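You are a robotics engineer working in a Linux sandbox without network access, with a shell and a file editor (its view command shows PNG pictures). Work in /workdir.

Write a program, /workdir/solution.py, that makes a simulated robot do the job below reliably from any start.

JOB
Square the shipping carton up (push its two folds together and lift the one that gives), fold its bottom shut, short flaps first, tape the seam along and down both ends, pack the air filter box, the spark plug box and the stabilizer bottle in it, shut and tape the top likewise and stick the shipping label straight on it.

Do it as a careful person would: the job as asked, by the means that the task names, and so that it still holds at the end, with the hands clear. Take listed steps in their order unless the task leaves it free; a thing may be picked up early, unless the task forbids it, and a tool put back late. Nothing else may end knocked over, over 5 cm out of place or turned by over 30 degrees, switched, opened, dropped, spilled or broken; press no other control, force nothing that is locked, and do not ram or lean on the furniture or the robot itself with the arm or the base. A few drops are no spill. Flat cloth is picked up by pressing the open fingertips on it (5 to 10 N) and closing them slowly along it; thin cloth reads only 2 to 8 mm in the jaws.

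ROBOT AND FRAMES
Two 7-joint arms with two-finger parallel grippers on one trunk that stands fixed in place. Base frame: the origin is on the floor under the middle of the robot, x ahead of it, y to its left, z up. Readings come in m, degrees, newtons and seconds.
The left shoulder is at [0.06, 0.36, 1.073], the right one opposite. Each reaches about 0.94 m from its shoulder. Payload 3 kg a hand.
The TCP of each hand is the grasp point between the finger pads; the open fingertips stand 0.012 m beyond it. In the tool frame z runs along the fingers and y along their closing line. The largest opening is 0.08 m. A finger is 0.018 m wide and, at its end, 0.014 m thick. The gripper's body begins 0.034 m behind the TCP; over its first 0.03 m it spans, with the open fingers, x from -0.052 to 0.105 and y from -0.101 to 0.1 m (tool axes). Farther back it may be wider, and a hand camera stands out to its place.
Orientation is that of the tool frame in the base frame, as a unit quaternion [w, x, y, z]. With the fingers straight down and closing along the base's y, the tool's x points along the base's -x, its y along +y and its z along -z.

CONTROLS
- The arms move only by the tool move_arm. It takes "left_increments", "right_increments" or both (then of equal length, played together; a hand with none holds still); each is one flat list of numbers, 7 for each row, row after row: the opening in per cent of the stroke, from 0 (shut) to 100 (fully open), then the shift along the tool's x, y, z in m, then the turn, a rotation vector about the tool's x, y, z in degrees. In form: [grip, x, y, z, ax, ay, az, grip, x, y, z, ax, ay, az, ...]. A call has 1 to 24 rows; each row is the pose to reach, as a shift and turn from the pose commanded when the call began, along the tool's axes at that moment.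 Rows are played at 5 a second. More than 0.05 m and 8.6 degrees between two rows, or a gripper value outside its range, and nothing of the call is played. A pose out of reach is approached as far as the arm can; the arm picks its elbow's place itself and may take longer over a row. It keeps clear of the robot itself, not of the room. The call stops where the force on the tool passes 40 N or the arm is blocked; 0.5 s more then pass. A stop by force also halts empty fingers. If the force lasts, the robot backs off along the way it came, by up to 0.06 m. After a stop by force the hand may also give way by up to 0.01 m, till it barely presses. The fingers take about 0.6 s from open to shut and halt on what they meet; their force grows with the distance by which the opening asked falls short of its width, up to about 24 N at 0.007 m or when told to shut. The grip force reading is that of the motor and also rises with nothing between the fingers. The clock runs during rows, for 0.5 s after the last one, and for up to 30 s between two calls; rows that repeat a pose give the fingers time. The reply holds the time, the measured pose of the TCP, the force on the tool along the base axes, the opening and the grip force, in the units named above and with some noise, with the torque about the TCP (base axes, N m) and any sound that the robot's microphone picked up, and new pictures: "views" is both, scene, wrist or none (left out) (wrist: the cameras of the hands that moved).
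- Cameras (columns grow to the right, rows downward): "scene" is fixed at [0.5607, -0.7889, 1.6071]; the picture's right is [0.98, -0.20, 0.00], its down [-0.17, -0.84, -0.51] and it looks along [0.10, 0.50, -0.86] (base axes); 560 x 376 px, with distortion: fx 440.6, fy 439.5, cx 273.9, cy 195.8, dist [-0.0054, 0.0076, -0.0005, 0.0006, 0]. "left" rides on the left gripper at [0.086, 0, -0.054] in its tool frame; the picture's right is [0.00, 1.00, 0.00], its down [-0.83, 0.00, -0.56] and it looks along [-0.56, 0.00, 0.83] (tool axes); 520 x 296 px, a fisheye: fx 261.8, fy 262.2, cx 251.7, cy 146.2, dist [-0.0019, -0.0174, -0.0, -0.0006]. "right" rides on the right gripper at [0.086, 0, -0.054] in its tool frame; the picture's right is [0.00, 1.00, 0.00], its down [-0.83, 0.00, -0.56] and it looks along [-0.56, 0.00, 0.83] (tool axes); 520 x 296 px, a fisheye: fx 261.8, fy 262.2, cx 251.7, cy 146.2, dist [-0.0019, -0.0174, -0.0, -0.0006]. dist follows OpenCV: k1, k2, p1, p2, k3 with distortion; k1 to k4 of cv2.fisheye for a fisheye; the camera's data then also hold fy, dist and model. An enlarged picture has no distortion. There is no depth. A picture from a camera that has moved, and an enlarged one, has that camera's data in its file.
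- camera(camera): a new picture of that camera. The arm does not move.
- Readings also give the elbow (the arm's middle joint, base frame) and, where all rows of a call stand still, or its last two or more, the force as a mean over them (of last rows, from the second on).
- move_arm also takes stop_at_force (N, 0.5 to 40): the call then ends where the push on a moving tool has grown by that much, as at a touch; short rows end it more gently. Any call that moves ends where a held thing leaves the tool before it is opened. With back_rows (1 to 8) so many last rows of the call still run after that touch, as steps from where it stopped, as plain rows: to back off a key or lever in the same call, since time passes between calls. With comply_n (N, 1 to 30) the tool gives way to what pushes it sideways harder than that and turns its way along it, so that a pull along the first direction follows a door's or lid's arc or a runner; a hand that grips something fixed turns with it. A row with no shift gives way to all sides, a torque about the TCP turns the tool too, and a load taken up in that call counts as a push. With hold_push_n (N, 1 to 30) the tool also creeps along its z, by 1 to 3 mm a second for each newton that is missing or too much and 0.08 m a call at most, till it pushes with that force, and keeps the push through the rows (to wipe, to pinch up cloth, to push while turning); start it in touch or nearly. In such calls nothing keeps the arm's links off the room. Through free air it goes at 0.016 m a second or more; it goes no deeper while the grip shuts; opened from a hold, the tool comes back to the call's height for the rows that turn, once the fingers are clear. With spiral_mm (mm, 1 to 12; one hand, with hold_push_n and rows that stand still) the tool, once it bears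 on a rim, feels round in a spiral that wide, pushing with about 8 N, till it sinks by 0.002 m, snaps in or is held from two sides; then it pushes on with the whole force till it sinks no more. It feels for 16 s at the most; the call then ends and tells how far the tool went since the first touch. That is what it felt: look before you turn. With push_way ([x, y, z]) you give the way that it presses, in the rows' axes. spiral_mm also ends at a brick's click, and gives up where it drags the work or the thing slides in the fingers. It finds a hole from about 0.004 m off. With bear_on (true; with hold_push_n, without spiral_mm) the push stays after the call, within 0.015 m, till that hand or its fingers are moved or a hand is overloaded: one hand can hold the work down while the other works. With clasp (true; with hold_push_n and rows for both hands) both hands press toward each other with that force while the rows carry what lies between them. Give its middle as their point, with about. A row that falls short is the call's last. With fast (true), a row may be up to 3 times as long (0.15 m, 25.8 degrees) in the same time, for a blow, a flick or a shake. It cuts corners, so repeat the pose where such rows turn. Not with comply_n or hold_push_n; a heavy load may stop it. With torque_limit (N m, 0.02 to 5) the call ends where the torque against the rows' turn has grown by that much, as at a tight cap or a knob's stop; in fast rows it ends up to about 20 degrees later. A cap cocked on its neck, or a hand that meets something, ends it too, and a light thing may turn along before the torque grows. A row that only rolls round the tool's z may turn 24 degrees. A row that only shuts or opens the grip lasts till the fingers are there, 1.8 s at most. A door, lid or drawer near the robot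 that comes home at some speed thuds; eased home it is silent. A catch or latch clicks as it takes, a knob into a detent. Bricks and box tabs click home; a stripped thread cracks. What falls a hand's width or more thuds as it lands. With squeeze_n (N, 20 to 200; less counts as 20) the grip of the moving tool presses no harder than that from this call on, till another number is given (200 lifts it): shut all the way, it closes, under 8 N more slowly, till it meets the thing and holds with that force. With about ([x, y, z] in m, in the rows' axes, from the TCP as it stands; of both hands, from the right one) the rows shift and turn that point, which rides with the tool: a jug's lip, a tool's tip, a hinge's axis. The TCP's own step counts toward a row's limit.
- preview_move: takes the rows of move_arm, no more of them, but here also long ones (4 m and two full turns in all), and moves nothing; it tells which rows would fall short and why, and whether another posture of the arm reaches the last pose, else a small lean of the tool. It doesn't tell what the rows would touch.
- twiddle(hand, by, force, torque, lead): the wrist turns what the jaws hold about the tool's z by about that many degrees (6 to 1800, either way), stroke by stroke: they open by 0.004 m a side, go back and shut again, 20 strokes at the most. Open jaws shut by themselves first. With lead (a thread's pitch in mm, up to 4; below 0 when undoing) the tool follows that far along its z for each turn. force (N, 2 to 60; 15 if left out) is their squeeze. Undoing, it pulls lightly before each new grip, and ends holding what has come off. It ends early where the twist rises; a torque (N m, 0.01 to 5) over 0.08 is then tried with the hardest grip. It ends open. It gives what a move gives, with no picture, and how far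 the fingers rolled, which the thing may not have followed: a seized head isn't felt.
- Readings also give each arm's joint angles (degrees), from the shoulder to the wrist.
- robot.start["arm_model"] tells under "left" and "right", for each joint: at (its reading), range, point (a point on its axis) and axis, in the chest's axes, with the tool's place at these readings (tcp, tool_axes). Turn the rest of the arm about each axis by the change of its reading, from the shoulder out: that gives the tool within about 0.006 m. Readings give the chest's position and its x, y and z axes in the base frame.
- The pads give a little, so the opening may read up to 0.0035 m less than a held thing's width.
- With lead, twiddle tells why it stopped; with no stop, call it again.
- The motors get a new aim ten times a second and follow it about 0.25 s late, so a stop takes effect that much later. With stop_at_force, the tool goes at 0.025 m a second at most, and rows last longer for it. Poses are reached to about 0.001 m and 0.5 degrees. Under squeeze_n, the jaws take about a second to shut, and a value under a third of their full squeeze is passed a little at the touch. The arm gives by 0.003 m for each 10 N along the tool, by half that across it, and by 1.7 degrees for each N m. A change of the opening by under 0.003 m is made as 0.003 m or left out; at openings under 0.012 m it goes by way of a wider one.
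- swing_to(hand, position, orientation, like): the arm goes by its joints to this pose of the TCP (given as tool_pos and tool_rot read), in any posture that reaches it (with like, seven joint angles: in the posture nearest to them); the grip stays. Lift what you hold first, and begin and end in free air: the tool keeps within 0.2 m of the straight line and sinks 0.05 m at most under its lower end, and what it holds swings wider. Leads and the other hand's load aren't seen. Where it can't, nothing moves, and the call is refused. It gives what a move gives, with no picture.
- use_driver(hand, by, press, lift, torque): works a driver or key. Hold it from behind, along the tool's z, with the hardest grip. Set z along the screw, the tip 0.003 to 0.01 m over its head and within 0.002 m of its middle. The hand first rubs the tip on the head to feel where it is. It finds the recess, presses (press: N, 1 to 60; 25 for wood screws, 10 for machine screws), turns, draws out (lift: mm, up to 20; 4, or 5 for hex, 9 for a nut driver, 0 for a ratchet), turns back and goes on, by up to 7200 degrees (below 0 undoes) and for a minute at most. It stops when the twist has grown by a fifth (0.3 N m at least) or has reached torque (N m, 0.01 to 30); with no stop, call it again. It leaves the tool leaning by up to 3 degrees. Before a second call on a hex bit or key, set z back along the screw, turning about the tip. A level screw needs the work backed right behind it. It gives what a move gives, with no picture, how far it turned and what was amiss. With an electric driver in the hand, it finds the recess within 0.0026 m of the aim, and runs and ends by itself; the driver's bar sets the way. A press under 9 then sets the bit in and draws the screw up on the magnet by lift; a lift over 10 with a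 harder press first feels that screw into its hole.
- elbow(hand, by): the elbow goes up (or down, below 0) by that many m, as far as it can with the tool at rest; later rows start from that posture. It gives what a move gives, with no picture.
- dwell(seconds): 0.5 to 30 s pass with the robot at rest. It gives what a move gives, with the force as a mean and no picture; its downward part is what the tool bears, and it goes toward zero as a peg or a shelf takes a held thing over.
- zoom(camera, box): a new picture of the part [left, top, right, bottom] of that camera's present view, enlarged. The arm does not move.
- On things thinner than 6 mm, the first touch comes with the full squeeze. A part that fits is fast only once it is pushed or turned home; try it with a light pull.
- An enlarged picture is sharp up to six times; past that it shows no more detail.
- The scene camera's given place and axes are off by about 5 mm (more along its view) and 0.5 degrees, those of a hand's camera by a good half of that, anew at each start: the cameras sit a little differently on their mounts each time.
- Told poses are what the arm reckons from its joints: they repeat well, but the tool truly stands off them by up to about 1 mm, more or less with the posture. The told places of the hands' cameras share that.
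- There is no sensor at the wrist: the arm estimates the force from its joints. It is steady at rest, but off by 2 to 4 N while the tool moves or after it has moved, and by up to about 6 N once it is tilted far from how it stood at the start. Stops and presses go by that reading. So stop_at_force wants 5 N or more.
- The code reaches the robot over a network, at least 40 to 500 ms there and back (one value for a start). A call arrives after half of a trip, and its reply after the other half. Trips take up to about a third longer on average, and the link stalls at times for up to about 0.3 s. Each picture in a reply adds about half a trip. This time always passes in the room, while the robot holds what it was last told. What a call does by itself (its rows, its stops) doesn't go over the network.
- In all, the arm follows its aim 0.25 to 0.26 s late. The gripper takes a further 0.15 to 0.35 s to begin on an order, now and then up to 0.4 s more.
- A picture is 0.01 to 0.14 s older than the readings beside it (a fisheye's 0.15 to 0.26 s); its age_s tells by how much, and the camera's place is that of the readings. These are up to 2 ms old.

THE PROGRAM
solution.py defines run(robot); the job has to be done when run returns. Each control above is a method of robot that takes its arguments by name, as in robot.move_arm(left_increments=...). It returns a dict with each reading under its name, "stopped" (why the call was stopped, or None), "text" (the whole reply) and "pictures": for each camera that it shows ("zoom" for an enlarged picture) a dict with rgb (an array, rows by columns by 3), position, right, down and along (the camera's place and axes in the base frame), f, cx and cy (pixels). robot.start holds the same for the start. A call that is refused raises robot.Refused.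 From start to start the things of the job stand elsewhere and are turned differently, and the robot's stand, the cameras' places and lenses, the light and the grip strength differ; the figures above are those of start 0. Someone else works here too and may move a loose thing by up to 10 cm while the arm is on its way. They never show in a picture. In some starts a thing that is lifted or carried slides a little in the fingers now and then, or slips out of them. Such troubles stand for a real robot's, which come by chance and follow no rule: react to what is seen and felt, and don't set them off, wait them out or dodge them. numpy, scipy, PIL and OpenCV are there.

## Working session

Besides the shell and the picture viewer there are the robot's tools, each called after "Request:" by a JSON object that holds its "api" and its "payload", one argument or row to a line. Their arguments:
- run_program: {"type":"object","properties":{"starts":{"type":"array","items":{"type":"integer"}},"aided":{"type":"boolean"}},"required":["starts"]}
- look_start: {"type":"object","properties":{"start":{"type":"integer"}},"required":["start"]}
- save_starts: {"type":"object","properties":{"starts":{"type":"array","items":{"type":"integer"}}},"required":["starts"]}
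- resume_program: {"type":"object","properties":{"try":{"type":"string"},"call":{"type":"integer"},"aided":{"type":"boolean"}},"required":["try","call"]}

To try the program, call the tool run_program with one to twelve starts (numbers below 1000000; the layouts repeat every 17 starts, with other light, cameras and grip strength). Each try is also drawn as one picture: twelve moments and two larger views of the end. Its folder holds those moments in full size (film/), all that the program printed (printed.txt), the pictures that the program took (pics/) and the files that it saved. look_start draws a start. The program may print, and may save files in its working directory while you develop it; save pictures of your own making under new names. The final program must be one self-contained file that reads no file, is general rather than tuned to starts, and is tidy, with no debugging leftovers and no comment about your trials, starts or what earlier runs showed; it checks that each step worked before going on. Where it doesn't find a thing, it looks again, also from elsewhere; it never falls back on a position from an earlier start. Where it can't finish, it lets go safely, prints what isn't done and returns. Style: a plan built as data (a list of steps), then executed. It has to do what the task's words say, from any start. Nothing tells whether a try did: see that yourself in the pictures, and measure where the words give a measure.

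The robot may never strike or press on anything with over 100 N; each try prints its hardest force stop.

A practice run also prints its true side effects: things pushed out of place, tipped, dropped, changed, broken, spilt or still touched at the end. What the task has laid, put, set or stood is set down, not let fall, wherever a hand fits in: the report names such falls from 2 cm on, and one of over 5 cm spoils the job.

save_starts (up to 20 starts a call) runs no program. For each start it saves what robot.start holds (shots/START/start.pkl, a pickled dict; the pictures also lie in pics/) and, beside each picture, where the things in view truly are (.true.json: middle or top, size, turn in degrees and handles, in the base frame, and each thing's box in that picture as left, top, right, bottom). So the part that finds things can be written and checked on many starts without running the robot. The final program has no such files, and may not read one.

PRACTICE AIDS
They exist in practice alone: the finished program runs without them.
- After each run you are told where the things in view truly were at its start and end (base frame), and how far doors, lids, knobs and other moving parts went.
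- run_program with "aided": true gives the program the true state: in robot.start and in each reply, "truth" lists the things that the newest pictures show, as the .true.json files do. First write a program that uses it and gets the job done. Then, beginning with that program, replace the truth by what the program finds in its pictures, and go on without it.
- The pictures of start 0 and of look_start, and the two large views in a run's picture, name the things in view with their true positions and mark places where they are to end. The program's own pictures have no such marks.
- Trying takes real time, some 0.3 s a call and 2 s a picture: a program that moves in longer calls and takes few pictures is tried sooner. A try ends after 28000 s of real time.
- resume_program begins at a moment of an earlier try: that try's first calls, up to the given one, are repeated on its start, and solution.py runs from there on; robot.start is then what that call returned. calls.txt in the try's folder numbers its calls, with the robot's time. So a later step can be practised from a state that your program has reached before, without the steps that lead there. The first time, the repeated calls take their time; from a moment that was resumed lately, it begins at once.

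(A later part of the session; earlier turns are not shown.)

View /workdir/v/a.png

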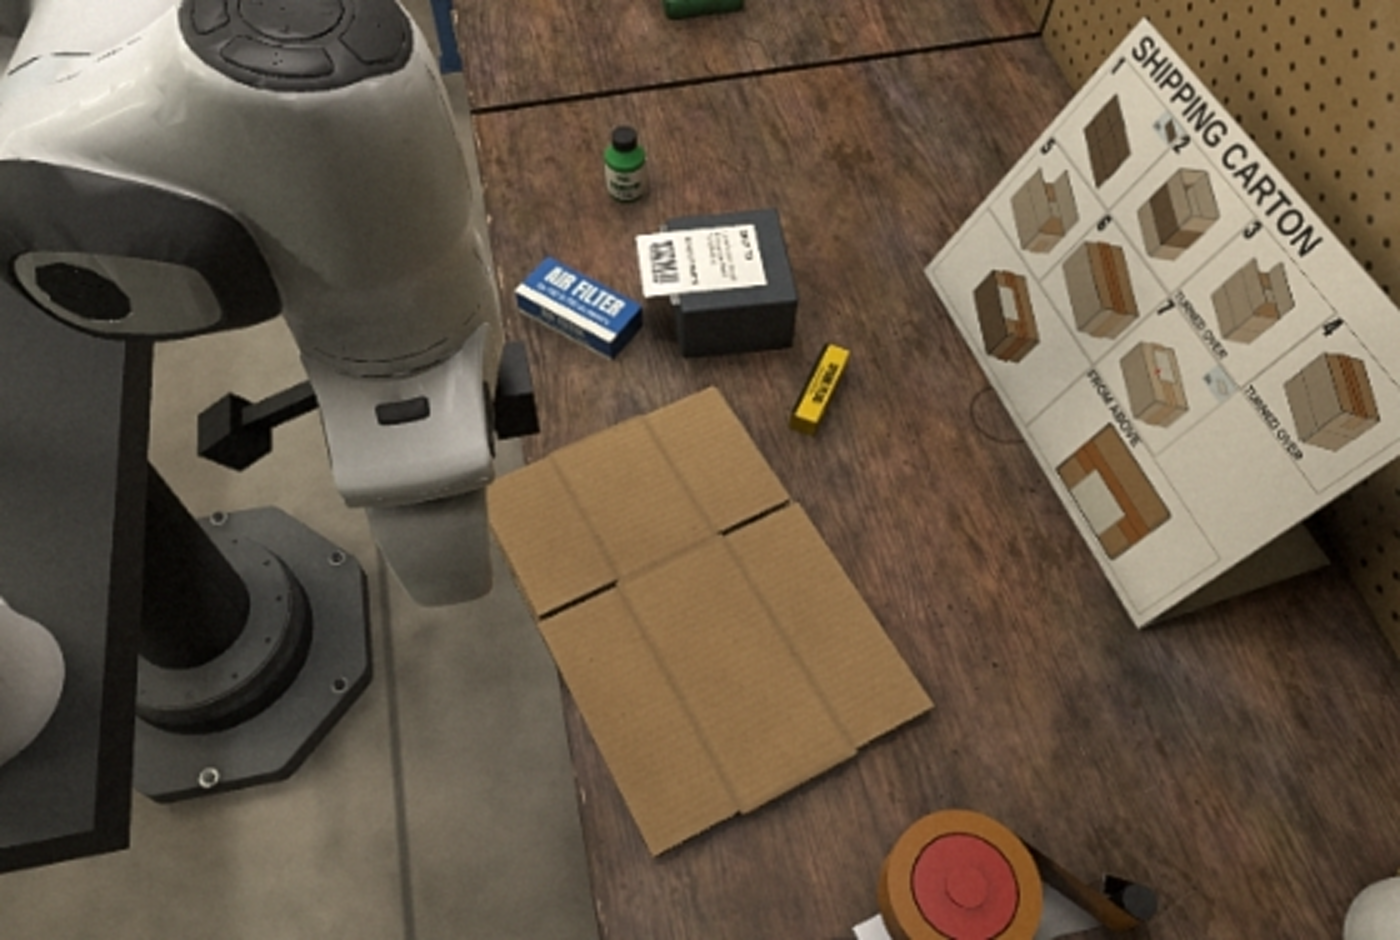

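View /workdir/v/m0.png

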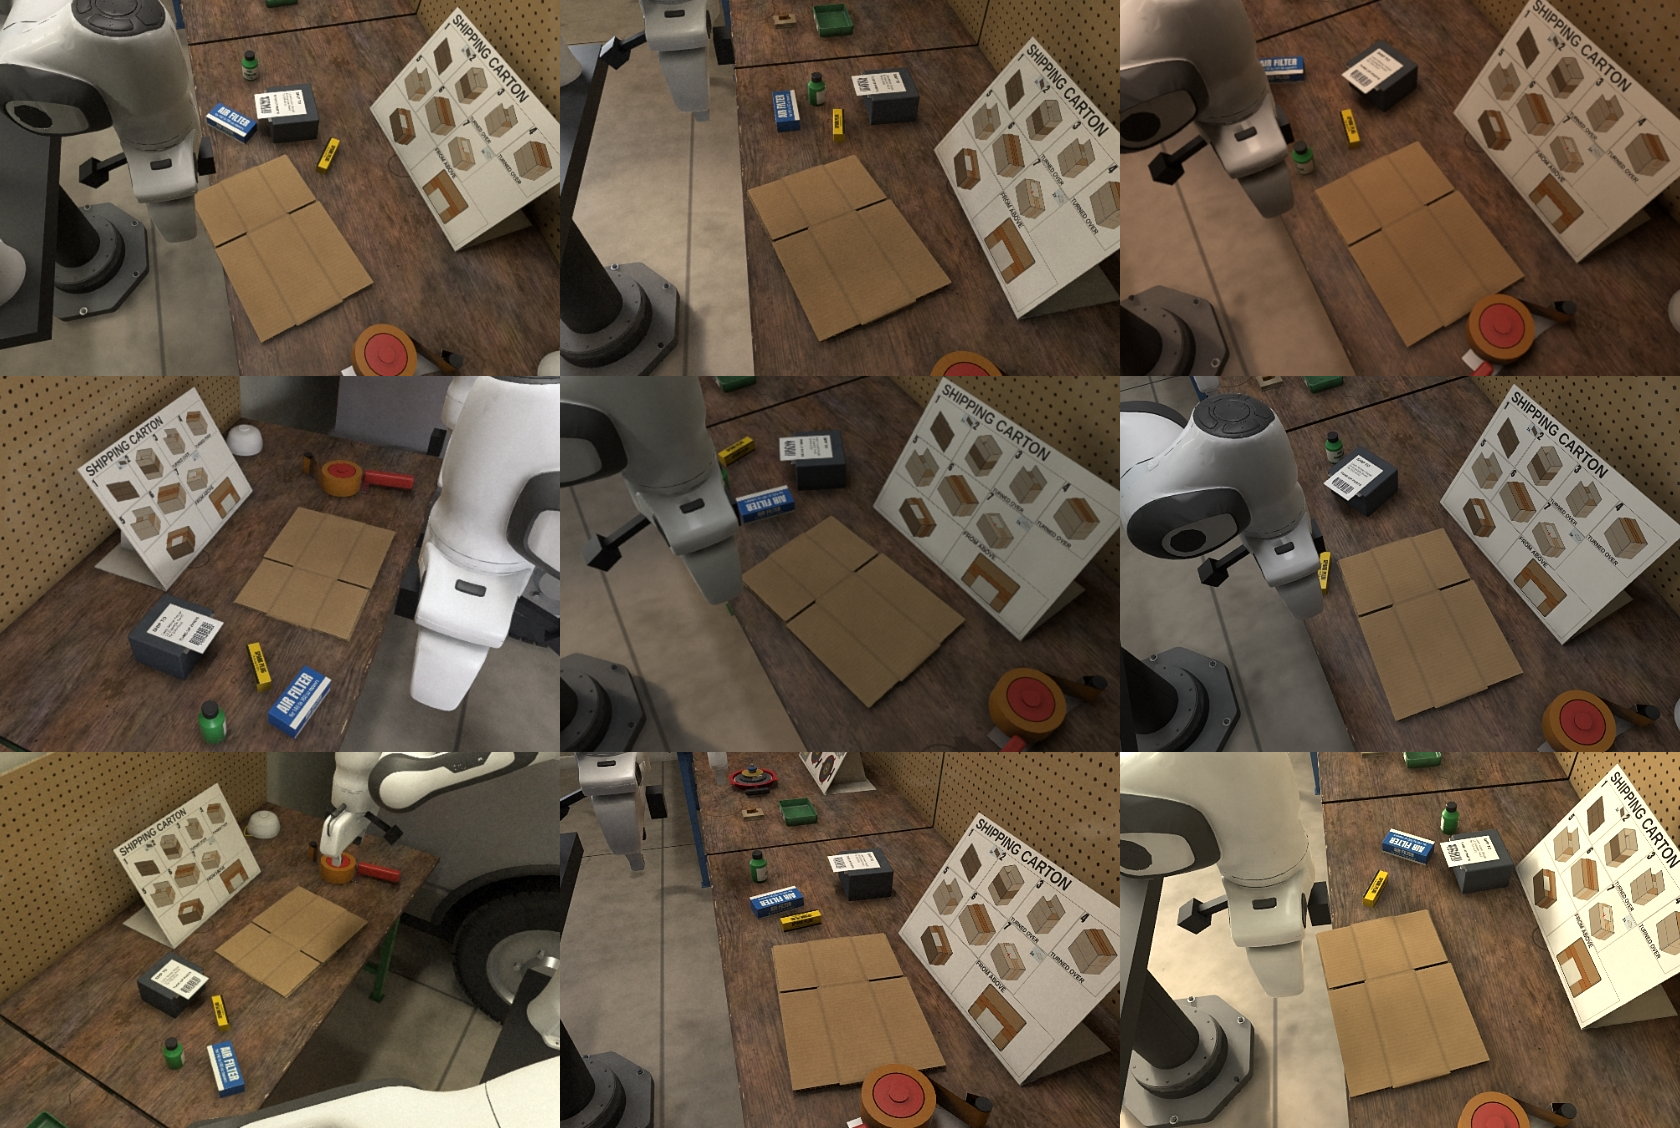

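View /workdir/v/m1.png

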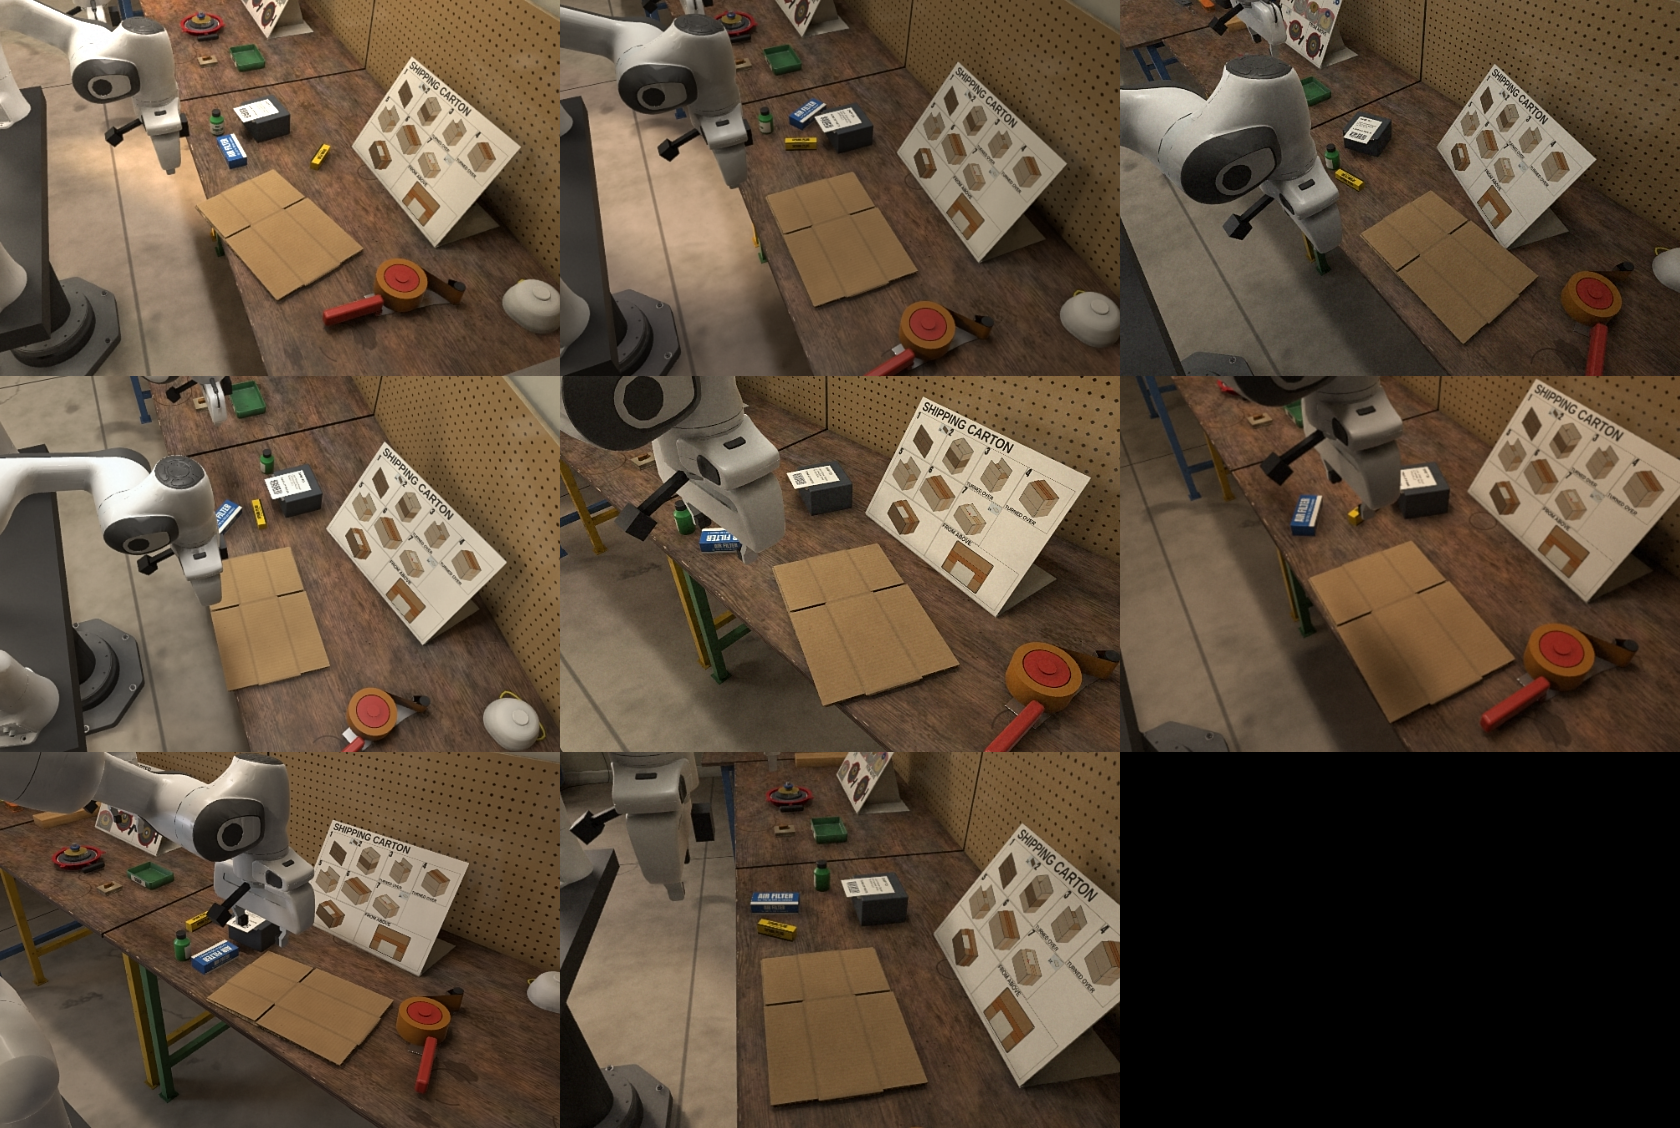

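View /workdir/v/b.png

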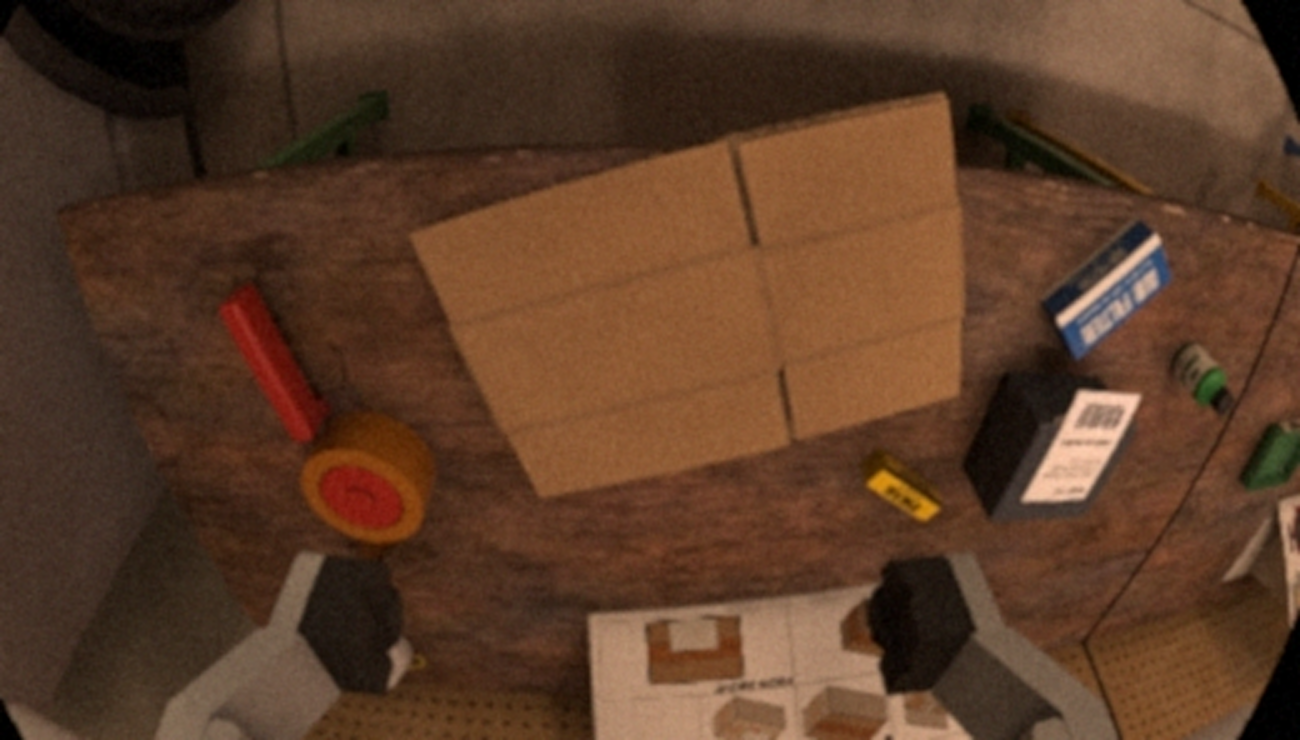

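```bash
cd /workdir; python3 - <<'E'
import json,pickle,numpy as np
allt={}
for i in range(17):
    T={}
    for c in ['scene','right','left']:
        for t in json.load(open(f'shots/{i}/pics/000_{c}.true.json'))['things']:
            T[t['name']]=t
    allt[i]=T
names=sorted({n for T in allt.values() for n in T})
print(names)
for n in names:
    if 'flap' in n or 'wall' in n: continue
    print(n)
    for i in range(17):
        t=allt[i].get(n)
        if t: print('  ',i,{k:v for k,v in t.items() if k not in('name','box')})
for i in range(17):
    s=pickle.load(open(f'shots/{i}/start.pkl','rb'))
    print(i,s['left_tool_pos'],s['right_tool_pos'],s['chest position'],s['arm_model']['left']['point'][0],s['pictures']['scene']['position'],s['pictures']['scene']['f'],s['pictures']['right']['f'],s['pictures']['right']['model'],s['pictures']['right']['rgb'].shape)
E
```

```text
['air filter box', 'label feeder', 'pawl block', 'scrap tray', 'shipping carton', 'shipping carton back bottom flap', 'shipping carton back top flap', 'shipping carton back wall', 'shipping carton front bottom flap', 'shipping carton front top flap', 'shipping carton inside', 'shipping carton left bottom flap', 'shipping carton left top flap', 'shipping carton left wall', 'shipping carton right bottom flap', 'shipping carton right top flap', 'shipping carton right wall', 'shipping label', 'spark plug box', 'stabilizer bottle']
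air filter box
   0 {'centre': [0.607, -0.07, 0.756], 'size': [0.115, 0.054, 0.032], 'yaw': -45.0, 'tilt': 0, 'foot_top_z': [0.74, 0.772]}
   1 {'centre': [0.647, 0.08, 0.756], 'size': [0.115, 0.054, 0.032], 'yaw': 89.0, 'tilt': 0, 'foot_top_z': [0.74, 0.772]}
   2 {'centre': [0.671, 0.218, 0.756], 'size': [0.115, 0.054, 0.032], 'yaw': -23.0, 'tilt': 0, 'foot_top_z': [0.74, 0.772]}
   3 {'centre': [0.668, 0.095, 0.756], 'size': [0.115, 0.054, 0.032], 'yaw': -101.0, 'tilt': 0, 'foot_top_z': [0.74, 0.772]}
   4 {'centre': [0.696, -0.135, 0.756], 'size': [0.115, 0.054, 0.032], 'yaw': 172.0, 'tilt': 0, 'foot_top_z': [0.74, 0.772]}
   5 {'centre': [0.601, 0.07, 0.756], 'size': [0.115, 0.054, 0.032], 'yaw': 82.0, 'tilt': 0, 'foot_top_z': [0.74, 0.772]}
   6 {'centre': [0.638, 0.186, 0.756], 'size': [0.115, 0.054, 0.032], 'yaw': 140.0, 'tilt': 0, 'foot_top_z': [0.74, 0.772]}
   7 {'centre': [0.677, -0.052, 0.756], 'size': [0.115, 0.054, 0.032], 'yaw': -168.0, 'tilt': 0, 'foot_top_z': [0.74, 0.772]}
   8 {'centre': [0.781, 0.136, 0.756], 'size': [0.115, 0.054, 0.032], 'yaw': 147.0, 'tilt': 0, 'foot_top_z': [0.74, 0.772]}
   9 {'centre': [0.688, -0.075, 0.756], 'size': [0.115, 0.054, 0.032], 'yaw': 94.0, 'tilt': 0, 'foot_top_z': [0.74, 0.772]}
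   10 {'centre': [0.805, 0.106, 0.756], 'size': [0.115, 0.054, 0.032], 'yaw': 30.0, 'tilt': 0, 'foot_top_z': [0.74, 0.772]}
   11 {'centre': [0.619, -0.006, 0.756], 'size': [0.115, 0.054, 0.032], 'yaw': -98.0, 'tilt': 0, 'foot_top_z': [0.74, 0.772]}
   12 {'centre': [0.631, 0.018, 0.756], 'size': [0.115, 0.054, 0.032], 'yaw': 40.0, 'tilt': 0, 'foot_top_z': [0.74, 0.772]}
   13 {'centre': [0.641, 0.086, 0.756], 'size': [0.115, 0.054, 0.032], 'yaw': 139.0, 'tilt': 0, 'foot_top_z': [0.74, 0.772]}
   14 {'centre': [0.626, 0.103, 0.756], 'size': [0.115, 0.054, 0.032], 'yaw': 55.0, 'tilt': 0, 'foot_top_z': [0.74, 0.772]}
   15 {'centre': [0.661, -0.083, 0.756], 'size': [0.115, 0.054, 0.032], 'yaw': 178.0, 'tilt': 0, 'foot_top_z': [0.74, 0.772]}
   16 {'centre': [0.631, 0.077, 0.756], 'size': [0.115, 0.054, 0.032], 'yaw': -9.0, 'tilt': 0, 'foot_top_z': [0.74, 0.772]}
label feeder
   0 {'centre': [0.751, -0.086, 0.777], 'size': [0.12, 0.118, 0.075], 'yaw': -94.0, 'tilt': 0, 'foot_top_z': [0.74, 0.815]}
   1 {'centre': [0.892, 0.067, 0.777], 'size': [0.12, 0.118, 0.075], 'yaw': -92.0, 'tilt': 0, 'foot_top_z': [0.74, 0.815]}
   2 {'centre': [0.865, 0.07, 0.777], 'size': [0.12, 0.118, 0.075], 'yaw': -73.0, 'tilt': 0, 'foot_top_z': [0.74, 0.815]}
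   5 {'centre': [0.772, 0.021, 0.777], 'size': [0.12, 0.118, 0.075], 'yaw': -66.0, 'tilt': 0, 'foot_top_z': [0.74, 0.815]}
   7 {'centre': [0.902, -0.014, 0.777], 'size': [0.12, 0.118, 0.075], 'yaw': -94.0, 'tilt': 0, 'foot_top_z': [0.74, 0.815]}
   11 {'centre': [0.875, 0.121, 0.777], 'size': [0.12, 0.118, 0.075], 'yaw': -62.0, 'tilt': 0, 'foot_top_z': [0.74, 0.815]}
   12 {'centre': [0.856, 0.041, 0.777], 'size': [0.12, 0.118, 0.075], 'yaw': -90.0, 'tilt': 0, 'foot_top_z': [0.74, 0.815]}
   15 {'centre': [0.817, -0.078, 0.777], 'size': [0.12, 0.118, 0.075], 'yaw': -84.0, 'tilt': 0, 'foot_top_z': [0.74, 0.815]}
   16 {'centre': [0.876, 0.025, 0.777], 'size': [0.12, 0.118, 0.075], 'yaw': -90.0, 'tilt': 0, 'foot_top_z': [0.74, 0.815]}
pawl block
   6 {'centre': [0.69, 0.565, 0.748], 'size': [0.052, 0.064, 0.016], 'yaw': -90.0, 'tilt': 0, 'foot_top_z': [0.74, 0.756]}
   12 {'centre': [0.69, 0.515, 0.748], 'size': [0.052, 0.064, 0.016], 'yaw': -90.0, 'tilt': 0, 'foot_top_z': [0.74, 0.756]}
   16 {'centre': [0.69, 0.515, 0.748], 'size': [0.052, 0.064, 0.016], 'yaw': -90.0, 'tilt': 0, 'foot_top_z': [0.74, 0.756]}
scrap tray
   16 {'centre': [0.83, 0.485, 0.755], 'size': [0.14, 0.1, 0.03], 'yaw': -90.0, 'tilt': 0, 'foot_top_z': [0.74, 0.77]}
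shipping carton
   0 {'centre': [0.63, -0.319, 0.742], 'size': [0.22, 0.101, 0.004], 'yaw': -74.0, 'tilt': 0, 'foot_top_z': [0.74, 0.743]}
   1 {'centre': [0.689, -0.224, 0.742], 'size': [0.22, 0.101, 0.004], 'yaw': -74.0, 'tilt': 0, 'foot_top_z': [0.74, 0.743]}
   2 {'centre': [0.741, -0.221, 0.742], 'size': [0.22, 0.101, 0.004], 'yaw': -87.0, 'tilt': 0, 'foot_top_z': [0.74, 0.743]}
   3 {'centre': [0.76, -0.18, 0.742], 'size': [0.22, 0.101, 0.004], 'yaw': -90.0, 'tilt': 0, 'foot_top_z': [0.74, 0.743]}
   4 {'centre': [0.713, -0.357, 0.742], 'size': [0.22, 0.101, 0.004], 'yaw': -77.0, 'tilt': 0, 'foot_top_z': [0.74, 0.743]}
   5 {'centre': [0.759, -0.254, 0.742], 'size': [0.22, 0.101, 0.004], 'yaw': -94.0, 'tilt': 0, 'foot_top_z': [0.74, 0.743]}
   6 {'centre': [0.748, -0.185, 0.742], 'size': [0.22, 0.101, 0.004], 'yaw': -98.0, 'tilt': 0, 'foot_top_z': [0.74, 0.743]}
   7 {'centre': [0.756, -0.314, 0.742], 'size': [0.22, 0.101, 0.004], 'yaw': -94.0, 'tilt': 0, 'foot_top_z': [0.74, 0.743]}
   8 {'centre': [0.682, -0.176, 0.742], 'size': [0.22, 0.101, 0.004], 'yaw': -83.0, 'tilt': 0, 'foot_top_z': [0.74, 0.743]}
   9 {'centre': [0.694, -0.316, 0.742], 'size': [0.22, 0.101, 0.004], 'yaw': -73.0, 'tilt': 0, 'foot_top_z': [0.74, 0.743]}
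   10 {'centre': [0.71, -0.28, 0.742], 'size': [0.22, 0.101, 0.004], 'yaw': -90.0, 'tilt': 0, 'foot_top_z': [0.74, 0.743]}
   11 {'centre': [0.765, -0.272, 0.742], 'size': [0.22, 0.101, 0.004], 'yaw': -90.0, 'tilt': 0, 'foot_top_z': [0.74, 0.743]}
   12 {'centre': [0.656, -0.22, 0.742], 'size': [0.22, 0.101, 0.004], 'yaw': -93.0, 'tilt': 0, 'foot_top_z': [0.74, 0.743]}
   14 {'centre': [0.665, -0.193, 0.742], 'size': [0.22, 0.101, 0.004], 'yaw': -93.0, 'tilt': 0, 'foot_top_z': [0.74, 0.743]}
   15 {'centre': [0.678, -0.276, 0.742], 'size': [0.22, 0.101, 0.004], 'yaw': -83.0, 'tilt': 0, 'foot_top_z': [0.74, 0.743]}
   16 {'centre': [0.71, -0.23, 0.742], 'size': [0.22, 0.101, 0.004], 'yaw': -90.0, 'tilt': 0, 'foot_top_z': [0.74, 0.743]}
shipping carton inside
   0 {'top': [0.587, -0.332, 0.818], 'size': [0.208, 0.138], 'yaw': -74.0}
   1 {'top': [0.647, -0.236, 0.818], 'size': [0.208, 0.138], 'yaw': -74.0}
   2 {'top': [0.696, -0.223, 0.818], 'size': [0.208, 0.138], 'yaw': -87.0}
   3 {'top': [0.715, -0.18, 0.818], 'size': [0.208, 0.138], 'yaw': -90.0}
   4 {'top': [0.669, -0.367, 0.818], 'size': [0.208, 0.138], 'yaw': -77.0}
   5 {'top': [0.715, -0.25, 0.818], 'size': [0.208, 0.138], 'yaw': -94.0}
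   6 {'top': [0.704, -0.179, 0.818], 'size': [0.208, 0.138], 'yaw': -98.0}
   7 {'top': [0.711, -0.311, 0.818], 'size': [0.208, 0.138], 'yaw': -94.0}
   8 {'top': [0.638, -0.182, 0.818], 'size': [0.208, 0.138], 'yaw': -83.0}
   9 {'top': [0.652, -0.33, 0.818], 'size': [0.208, 0.138], 'yaw': -73.0}
   10 {'top': [0.665, -0.28, 0.818], 'size': [0.208, 0.138], 'yaw': -90.0}
   11 {'top': [0.72, -0.272, 0.818], 'size': [0.208, 0.138], 'yaw': -90.0}
   12 {'top': [0.611, -0.218, 0.818], 'size': [0.208, 0.138], 'yaw': -93.0}
   13 {'top': [0.688, -0.18, 0.818], 'size': [0.208, 0.138], 'yaw': -116.0}
   14 {'top': [0.62, -0.191, 0.818], 'size': [0.208, 0.138], 'yaw': -93.0}
   15 {'top': [0.633, -0.281, 0.818], 'size': [0.208, 0.138], 'yaw': -83.0}
   16 {'top': [0.665, -0.23, 0.818], 'size': [0.208, 0.138], 'yaw': -90.0}
shipping label
   0 {'centre': [0.725, -0.084, 0.815], 'size': [0.076, 0.114, 0.0], 'yaw': -94.0, 'tilt': 0, 'foot_top_z': [0.814, 0.816]}
   1 {'centre': [0.866, 0.068, 0.815], 'size': [0.076, 0.114, 0.0], 'yaw': -92.0, 'tilt': 0, 'foot_top_z': [0.814, 0.816]}
   2 {'centre': [0.84, 0.063, 0.815], 'size': [0.076, 0.114, 0.0], 'yaw': -73.0, 'tilt': 0, 'foot_top_z': [0.814, 0.816]}
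   3 {'centre': [0.9, 0.075, 0.815], 'size': [0.076, 0.114, 0.0], 'yaw': -90.0, 'tilt': 0, 'foot_top_z': [0.814, 0.816]}
   4 {'centre': [0.829, -0.072, 0.815], 'size': [0.076, 0.114, 0.0], 'yaw': -114.0, 'tilt': 0, 'foot_top_z': [0.814, 0.816]}
   5 {'centre': [0.748, 0.011, 0.815], 'size': [0.076, 0.114, 0.0], 'yaw': -66.0, 'tilt': 0, 'foot_top_z': [0.814, 0.816]}
   6 {'centre': [0.85, 0.075, 0.815], 'size': [0.076, 0.114, 0.0], 'yaw': -90.0, 'tilt': 0, 'foot_top_z': [0.814, 0.816]}
   7 {'centre': [0.876, -0.012, 0.815], 'size': [0.076, 0.114, 0.0], 'yaw': -94.0, 'tilt': 0, 'foot_top_z': [0.814, 0.816]}
   8 {'centre': [0.902, 0.042, 0.815], 'size': [0.076, 0.114, 0.0], 'yaw': -87.0, 'tilt': 0, 'foot_top_z': [0.814, 0.816]}
   9 {'centre': [0.79, 0.017, 0.815], 'size': [0.076, 0.114, 0.0], 'yaw': -82.0, 'tilt': 0, 'foot_top_z': [0.814, 0.816]}
   10 {'centre': [0.85, -0.025, 0.815], 'size': [0.076, 0.114, 0.0], 'yaw': -90.0, 'tilt': 0, 'foot_top_z': [0.814, 0.816]}
   11 {'centre': [0.852, 0.109, 0.815], 'size': [0.076, 0.114, 0.0], 'yaw': -62.0, 'tilt': 0, 'foot_top_z': [0.814, 0.816]}
   12 {'centre': [0.83, 0.041, 0.815], 'size': [0.076, 0.114, 0.0], 'yaw': -90.0, 'tilt': 0, 'foot_top_z': [0.814, 0.816]}
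   13 {'centre': [0.903, 0.078, 0.815], 'size': [0.076, 0.114, 0.0], 'yaw': -116.0, 'tilt': 0, 'foot_top_z': [0.814, 0.816]}
   14 {'centre': [0.865, 0.033, 0.815], 'size': [0.076, 0.114, 0.0], 'yaw': -108.0, 'tilt': 0, 'foot_top_z': [0.814, 0.816]}
   15 {'centre': [0.792, -0.081, 0.815], 'size': [0.076, 0.114, 0.0], 'yaw': -84.0, 'tilt': 0, 'foot_top_z': [0.814, 0.816]}
   16 {'centre': [0.85, 0.025, 0.815], 'size': [0.076, 0.114, 0.0], 'yaw': -90.0, 'tilt': 0, 'foot_top_z': [0.814, 0.816]}
spark plug box
   0 {'centre': [0.814, -0.211, 0.753], 'size': [0.09, 0.026, 0.026], 'yaw': -126.0, 'tilt': 0, 'foot_top_z': [0.74, 0.766]}
   1 {'centre': [0.762, 0.009, 0.753], 'size': [0.09, 0.026, 0.026], 'yaw': 80.0, 'tilt': 0, 'foot_top_z': [0.74, 0.766]}
   2 {'centre': [0.742, -0.015, 0.753], 'size': [0.09, 0.026, 0.026], 'yaw': -103.0, 'tilt': 0, 'foot_top_z': [0.74, 0.766]}
   3 {'centre': [0.765, 0.059, 0.753], 'size': [0.09, 0.026, 0.026], 'yaw': 130.0, 'tilt': 0, 'foot_top_z': [0.74, 0.766]}
   4 {'centre': [0.712, 0.063, 0.753], 'size': [0.09, 0.026, 0.026], 'yaw': 16.0, 'tilt': 0, 'foot_top_z': [0.74, 0.766]}
   5 {'centre': [0.604, -0.158, 0.753], 'size': [0.09, 0.026, 0.026], 'yaw': -117.0, 'tilt': 0, 'foot_top_z': [0.74, 0.766]}
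   6 {'centre': [0.739, 0.068, 0.753], 'size': [0.09, 0.026, 0.026], 'yaw': -42.0, 'tilt': 0, 'foot_top_z': [0.74, 0.766]}
   7 {'centre': [0.717, -0.132, 0.753], 'size': [0.09, 0.026, 0.026], 'yaw': -174.0, 'tilt': 0, 'foot_top_z': [0.74, 0.766]}
   8 {'centre': [0.687, 0.017, 0.753], 'size': [0.09, 0.026, 0.026], 'yaw': -120.0, 'tilt': 0, 'foot_top_z': [0.74, 0.766]}
   9 {'centre': [0.92, -0.175, 0.753], 'size': [0.09, 0.026, 0.026], 'yaw': -134.0, 'tilt': 0, 'foot_top_z': [0.74, 0.766]}
   10 {'centre': [0.739, -0.017, 0.753], 'size': [0.09, 0.026, 0.026], 'yaw': -20.0, 'tilt': 0, 'foot_top_z': [0.74, 0.766]}
   11 {'centre': [0.728, 0.009, 0.753], 'size': [0.09, 0.026, 0.026], 'yaw': 105.0, 'tilt': 0, 'foot_top_z': [0.74, 0.766]}
   12 {'centre': [0.736, 0.009, 0.753], 'size': [0.09, 0.026, 0.026], 'yaw': 86.0, 'tilt': 0, 'foot_top_z': [0.74, 0.766]}
   13 {'centre': [0.743, 0.155, 0.753], 'size': [0.09, 0.026, 0.026], 'yaw': 82.0, 'tilt': 0, 'foot_top_z': [0.74, 0.766]}
   14 {'centre': [0.751, 0.049, 0.753], 'size': [0.09, 0.026, 0.026], 'yaw': 20.0, 'tilt': 0, 'foot_top_z': [0.74, 0.766]}
   15 {'centre': [0.756, 0.088, 0.753], 'size': [0.09, 0.026, 0.026], 'yaw': 1.0, 'tilt': 0, 'foot_top_z': [0.74, 0.766]}
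   16 {'centre': [0.626, -0.032, 0.753], 'size': [0.09, 0.026, 0.026], 'yaw': -31.0, 'tilt': 0, 'foot_top_z': [0.74, 0.766]}
stabilizer bottle
   0 {'centre': [0.684, 0.096, 0.779], 'size': [0.042, 0.042, 0.079], 'yaw': -14.0, 'tilt': 0, 'foot_top_z': [0.74, 0.819]}
   1 {'centre': [0.728, 0.122, 0.779], 'size': [0.042, 0.042, 0.079], 'yaw': 100.0, 'tilt': 0, 'foot_top_z': [0.74, 0.819]}
   2 {'centre': [0.62, -0.055, 0.779], 'size': [0.042, 0.042, 0.079], 'yaw': -74.0, 'tilt': 0, 'foot_top_z': [0.74, 0.819]}
   3 {'centre': [0.778, 0.201, 0.779], 'size': [0.042, 0.042, 0.079], 'yaw': 17.0, 'tilt': 0, 'foot_top_z': [0.74, 0.819]}
   4 {'centre': [0.631, -0.03, 0.779], 'size': [0.042, 0.042, 0.079], 'yaw': -91.0, 'tilt': 0, 'foot_top_z': [0.74, 0.819]}
   5 {'centre': [0.753, 0.154, 0.779], 'size': [0.042, 0.042, 0.079], 'yaw': 19.0, 'tilt': 0, 'foot_top_z': [0.74, 0.819]}
   6 {'centre': [0.746, 0.226, 0.779], 'size': [0.042, 0.042, 0.079], 'yaw': 20.0, 'tilt': 0, 'foot_top_z': [0.74, 0.819]}
   7 {'centre': [0.655, 0.086, 0.779], 'size': [0.042, 0.042, 0.079], 'yaw': 89.0, 'tilt': 0, 'foot_top_z': [0.74, 0.819]}
   8 {'centre': [0.896, 0.199, 0.779], 'size': [0.042, 0.042, 0.079], 'yaw': -169.0, 'tilt': 0, 'foot_top_z': [0.74, 0.819]}
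   9 {'centre': [0.676, 0.045, 0.779], 'size': [0.042, 0.042, 0.079], 'yaw': -7.0, 'tilt': 0, 'foot_top_z': [0.74, 0.819]}
   10 {'centre': [0.67, 0.096, 0.779], 'size': [0.042, 0.042, 0.079], 'yaw': -91.0, 'tilt': 0, 'foot_top_z': [0.74, 0.819]}
   11 {'centre': [0.73, 0.1, 0.779], 'size': [0.042, 0.042, 0.079], 'yaw': -145.0, 'tilt': 0, 'foot_top_z': [0.74, 0.819]}
   12 {'centre': [0.81, 0.176, 0.779], 'size': [0.042, 0.042, 0.079], 'yaw': -146.0, 'tilt': 0, 'foot_top_z': [0.74, 0.819]}
   13 {'centre': [0.605, 0.204, 0.779], 'size': [0.042, 0.042, 0.079], 'yaw': 166.0, 'tilt': 0, 'foot_top_z': [0.74, 0.819]}
   14 {'centre': [0.834, 0.151, 0.779], 'size': [0.042, 0.042, 0.079], 'yaw': 73.0, 'tilt': 0, 'foot_top_z': [0.74, 0.819]}
   15 {'centre': [0.617, -0.005, 0.779], 'size': [0.042, 0.042, 0.079], 'yaw': 87.0, 'tilt': 0, 'foot_top_z': [0.74, 0.819]}
   16 {'centre': [0.76, 0.157, 0.779], 'size': [0.042, 0.042, 0.079], 'yaw': -172.0, 'tilt': 0, 'foot_top_z': [0.74, 0.819]}
0 [0.4836, 0.0416, 1.0079] [0.5044, -0.4525, 1.0916] [0.0, 0.0, 1.0728] [0.06, 0.36, 0.0] [ 0.5607 -0.7889  1.6071] 440.6 261.8 fisheye (296, 520, 3)
1 [0.6224, 0.1865, 1.088] [0.5176, -0.2689, 1.0818] [-0.0001, -0.0001, 1.073] [0.06, 0.36, 0.0] [ 0.5977 -0.8431  1.4872] 480.5 261.8 fisheye (296, 520, 3)
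2 [0.6121, 0.1491, 1.1039] [0.522, -0.2598, 1.0753] [-0.0001, 0.0002, 1.0732] [0.06, 0.36, 0.0] [ 0.5075 -0.6529  1.6104] 488.2 261.8 fisheye (296, 520, 3)
3 [0.4915, 0.1832, 1.0918] [0.5388, -0.2907, 1.0088] [0.0001, -0.0001, 1.0732] [0.06, 0.36, 0.0] [0.5185 0.539  1.4886] 489.0 261.8 fisheye (296, 520, 3)
4 [0.485, 0.0088, 1.0425] [0.4837, -0.4854, 1.0825] [0.0001, 0.0001, 1.0731] [0.06, 0.36, 0.0] [ 0.4409 -0.8766  1.5409] 505.5 261.8 fisheye (296, 520, 3)
5 [0.5303, 0.1332, 1.0564] [0.5411, -0.3085, 1.0184] [0.0002, 0.0001, 1.073] [0.06, 0.36, 0.0] [ 0.5318 -0.6869  1.5792] 464.8 261.8 fisheye (296, 520, 3)
6 [0.3823, 0.6291, 1.0296] [0.5917, -0.2255, 1.1037] [-0.0001, 0.0, 1.0731] [0.06, 0.36, 0.0] [0.2148 0.6456 1.7218] 517.0 261.8 fisheye (296, 520, 3)
7 [0.5925, 0.1146, 1.0184] [0.4463, -0.2896, 1.0592] [0.0001, -0.0001, 1.073] [0.06, 0.36, 0.0] [ 0.5621 -0.9881  1.4037] 477.3 261.8 fisheye (296, 520, 3)
8 [0.5442, 0.1315, 1.0789] [0.5539, -0.3562, 1.0926] [-0.0, -0.0001, 1.073] [0.06, 0.36, 0.0] [ 0.631  -0.7012  1.5552] 470.2 261.8 fisheye (296, 520, 3)
9 [0.4089, 0.0347, 1.0822] [0.4884, -0.3522, 1.0103] [-0.0002, 0.0001, 1.0731] [0.06, 0.36, 0.0] [ 0.4385 -1.2261  1.6913] 517.0 261.8 fisheye (296, 520, 3)
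10 [0.5255, 0.1263, 1.0963] [0.4785, -0.378, 1.0681] [0.0001, 0.0002, 1.0729] [0.06, 0.36, 0.0] [ 0.3992 -1.11    1.7139] 517.0 261.8 fisheye (296, 520, 3)
11 [0.6528, 0.2087, 1.1055] [0.4665, -0.2736, 1.0321] [0.0, -0.0, 1.0731] [0.06, 0.36, 0.0] [ 0.3382 -0.6636  1.5167] 375.8 261.8 fisheye (296, 520, 3)
12 [0.6664, 0.1749, 1.0203] [0.5268, -0.3404, 1.0899] [0.0001, 0.0001, 1.073] [0.06, 0.36, 0.0] [ 0.5046 -0.8708  1.9346] 517.0 261.8 fisheye (296, 520, 3)
13 [0.5055, 0.2288, 1.0855] [0.4443, -0.2712, 1.082] [0.0001, -0.0001, 1.073] [0.06, 0.36, 0.0] [ 0.2298 -0.6804  1.4305] 466.1 261.8 fisheye (296, 520, 3)
14 [0.5951, 0.2361, 1.1002] [0.5725, -0.2601, 1.0727] [0.0002, 0.0001, 1.0731] [0.06, 0.36, 0.0] [ 0.3566 -0.7322  1.4401] 456.0 261.8 fisheye (296, 520, 3)
15 [0.6094, 0.1541, 1.0743] [0.4912, -0.4192, 1.0667] [0.0, -0.0, 1.0732] [0.06, 0.36, 0.0] [-0.0501 -0.9434  1.5425] 517.0 261.8 fisheye (296, 520, 3)
16 [0.6548, 0.2397, 1.0566] [0.503, -0.347, 1.0934] [-0.0001, -0.0, 1.0731] [0.06, 0.36, 0.0] [ 0.6101 -0.9054  1.3804] 463.7 261.8 fisheye (296, 520, 3)
```

```bash
cd /workdir; cat > solution.py <<'E'
import numpy as np, cv2, os, sys
def run(robot):
    print(os.getcwd(), sys.version)
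    print([m for m in dir(robot) if not m.startswith('_')])
    for box in ([360,0,560,140],[360,70,500,180],[440,70,560,200],[390,140,510,240],[320,300,480,376],[240,70,340,150],[190,140,380,350]):
        r=robot.zoom(camera='scene',box=box)
        print(r['text']); p=r['pictures']['zoom']; print({k:(v if k!='rgb' else v.shape) for k,v in p.items()})
    r=robot.zoom(camera='right',box=[70,100,190,230])
    r=robot.move_arm(right_increments=[100,0,-0.04,0,0,0,0, 100,0,-0.08,0,0,0,0,100,0,-0.12,0,0,0,0,100,0,-0.16,0,0,0,0,100,-0.04,-0.2,0,0,0,0,100,-0.08,-0.22,0,0,0,0,100,-0.12,-0.24,0,0,0,0,100,-0.16,-0.26,0.02,0,0,0,100,-0.2,-0.26,0.04,0,0,0,100,-0.24,-0.26,0.06,0,0,0,100,-0.28,-0.26,0.08,0,0,0],views='both')
    print(r['text']); print(r.get('truth'))
    r=robot.zoom(camera='right',box=[130,0,390,200])
    print(robot.preview_move(right_increments=[100,0,-0.6,0,0,0,0]))
E
```

```text
(no output)
```

Request:
{"api": "run_program", "payload": {
  "starts": [0],
  "aided": true
}}

```text
start 0: the program crashed; ended at 1 s after 9 calls; force stops 0; side effects: none; picture: runs/002_start0/film.png
truly, at the start (base frame, m): shipping carton middle [0.63, -0.319, 0.742], turned -74.0 degrees; air filter box middle [0.607, -0.07, 0.756], turned -45.0 degrees; shipping carton inside top [0.587, -0.332, 0.818], turned -74.0 degrees; spark plug box middle [0.814, -0.211, 0.753], turned -126.0 degrees; stabilizer bottle middle [0.684, 0.096, 0.779], turned -14.0 degrees; shipping label middle [0.725, -0.084, 0.815], turned -94.0 degrees; shipping carton back bottom flap middle [0.586, -0.488, 0.751], turned to 0.0 degrees (shut 90.0, open 0.0); shipping carton front bottom flap middle [0.544, -0.344, 0.742], turned to 0.0 degrees (shut 90.0, open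 0.0); shipping carton left bottom flap middle [0.538, -0.309, 0.748], turned to 0.0 degrees (shut 90.0, open 0.0); label feeder middle [0.751, -0.086, 0.777], turned -94.0 degrees; shipping carton back wall middle [0.671, -0.463, 0.751], turned to 178.0 degrees (shut 90.0, open 0.0); shipping carton left wall middle [0.62, -0.286, 0.748], turned to 2.0 degrees (shut 90.0, open 0.0); shipping carton back top flap middle [0.757, -0.439, 0.751], turned to 0.0 degrees (shut 90.0, open 0.0); shipping carton front top flap middle [0.715, -0.295, 0.742], turned to 0.0 degrees (shut 90.0, open 0.0); shipping carton left top flap middle [0.702, -0.262, 0.748], turned to 0.0 degrees (shut 90.0, open 0.0)
truly, at the end (base frame, m): shipping carton middle [0.63, -0.319, 0.742], turned -74.0 degrees; air filter box middle [0.607, -0.07, 0.756], turned -45.0 degrees; shipping carton inside top [0.587, -0.332, 0.818], turned -74.0 degrees; spark plug box middle [0.814, -0.211, 0.753], turned -126.0 degrees; stabilizer bottle middle [0.684, 0.096, 0.779], turned -14.0 degrees; shipping label middle [0.725, -0.084, 0.815], turned -94.0 degrees; shipping carton back bottom flap middle [0.586, -0.488, 0.751], turned to 0.0 degrees (shut 90.0, open 0.0); shipping carton front bottom flap middle [0.544, -0.344, 0.742], turned to 0.0 degrees (shut 90.0, open 0.0); shipping carton left bottom flap middle [0.538, -0.309, 0.748], turned to 0.0 degrees (shut 90.0, open 0.0); label feeder middle [0.751, -0.086, 0.777], turned -94.0 degrees; shipping carton back wall middle [0.671, -0.463, 0.751], turned to 178.0 degrees (shut 90.0, open 0.0); shipping carton left wall middle [0.62, -0.286, 0.748], turned to 2.0 degrees (shut 90.0, open 0.0); shipping carton back top flap middle [0.757, -0.439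, 0.751], turned to 0.0 degrees (shut 90.0, open 0.0); shipping carton front top flap middle [0.715, -0.295, 0.742], turned to 0.0 degrees (shut 90.0, open 0.0); shipping carton left top flap middle [0.702, -0.262, 0.748], turned to 0.0 degrees (shut 90.0, open 0.0)
truly, parts that move: shipping carton back bottom flap turns from 90 (shut) to 0 (open) degrees: 0 at the start, 0 to 0 on the way, 0 at the end; shipping carton front bottom flap turns from 90 (shut) to 0 (open) degrees: 0 at the start, 0 to 0 on the way, 0 at the end; shipping carton left bottom flap turns from 90 (shut) to 0 (open) degrees: 0 at the start, 0 to 0 on the way, 0 at the end; shipping carton back wall turns from 90 (shut) to 0 (open) degrees: 178 at the start, 178 to 178 on the way, 178 at the end; shipping carton left wall turns from 90 (shut) to 0 (open) degrees: 2 at the start, 2 to 2 on the way, 2 at the end; shipping carton back top flap turns from 90 (shut) to 0 (open) degrees: 0 at the start, 0 to 0 on the way, 0 at the end; shipping carton front top flap turns from 90 (shut) to 0 (open) degrees: 0 at the start, 0 to 0 on the way, 0 at the end; shipping carton left top flap turns from 90 (shut) to 0 (open) degrees: 0 at the start, 0 to 0 on the way, 0 at the end
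': array([ 0.1031,  0.4977, -0.8612]), 'f': 1500.1, 'cx': -251.5, 'cy': 429.2, 'age_s': 0.077, 'rgb': (375, 560, 3)}
2.88 times; it has an f, cx and cy of its own
{'position': array([ 0.5607, -0.7889,  1.6071]), 'right': array([ 0.9792, -0.2028,  0.    ]), 'down': array([-0.1746, -0.8433, -0.5083]), 'along': array([ 0.1031,  0.4977, -0.8612]), 'f': 1268.8, 'cx': -288.9, 'cy': 363.0, 'age_s': 0.074, 'rgb': (375, 560, 3)}
3.74 times; it has an f, cx and cy of its own
{'position': array([ 0.5607, -0.7889,  1.6071]), 'right': array([ 0.9792, -0.2028,  0.    ]), 'down': array([-0.1746, -0.8433, -0.5083]), 'along': array([ 0.1031,  0.4977, -0.8612]), 'f': 1649.1, 'cx': -379.2, 'cy': 209.3, 'age_s': 0.06, 'rgb': (375, 560, 3)}
3.50 times; it has an f, cx and cy of its own
{'position': array([ 0.5607, -0.7889,  1.6071]), 'right': array([ 0.9792, -0.2028,  0.    ]), 'down': array([-0.1746, -0.8433, -0.5083]), 'along': array([ 0.1031,  0.4977, -0.8612]), 'f': 1541.9, 'cx': -161.6, 'cy': -311.7, 'age_s': 0.047, 'rgb': (375, 560, 3)}
4.68 times; it has an f, cx and cy of its own
{'position': array([ 0.5607, -0.7889,  1.6071]), 'right': array([ 0.9792, -0.2028,  0.    ]), 'down': array([-0.1746, -0.8433, -0.5083]), 'along': array([ 0.1031,  0.4977, -0.8612]), 'f': 2062.1, 'cx': 204.6, 'cy': 590.1, 'age_s': 0.1, 'rgb': (375, 560, 3)}
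1.78 times; it has an f, cx and cy of its own
{'position': array([ 0.5607, -0.7889,  1.6071]), 'right': array([ 0.9792, -0.2028,  0.    ]), 'down': array([-0.1746, -0.8433, -0.5083]), 'along': array([ 0.1031,  0.4977, -0.8612]), 'f': 784.9, 'cx': 260.2, 'cy': 99.6, 'age_s': 0.106, 'rgb': (375, 560, 3)}
Traceback (most recent call last):
  File "solution.py", line 9, in run
    r=robot.move_arm(right_increments=[100,0,-0.04,0,0,0,0, 100,0,-0.08,0,0,0,0,100,0,-0.12,0,0,0,0,100,0,-0.16,0,0,0,0,100,-0.04,-0.2,0,0,0,0,100,-0.08,-0.22,0,0,0,0,100,-0.12,-0.24,0,0,0,0,100,-0.16,-0.26,0.02,0,0,0,100,-0.2,-0.26,0.04,0,0,0,100,-0.24,-0.26,0.06,0,0,0,100,-0.28,-0.26,0.08,0,0,0],views='both')
Refused: row 5 steps farther than a row can; nothing moved
```

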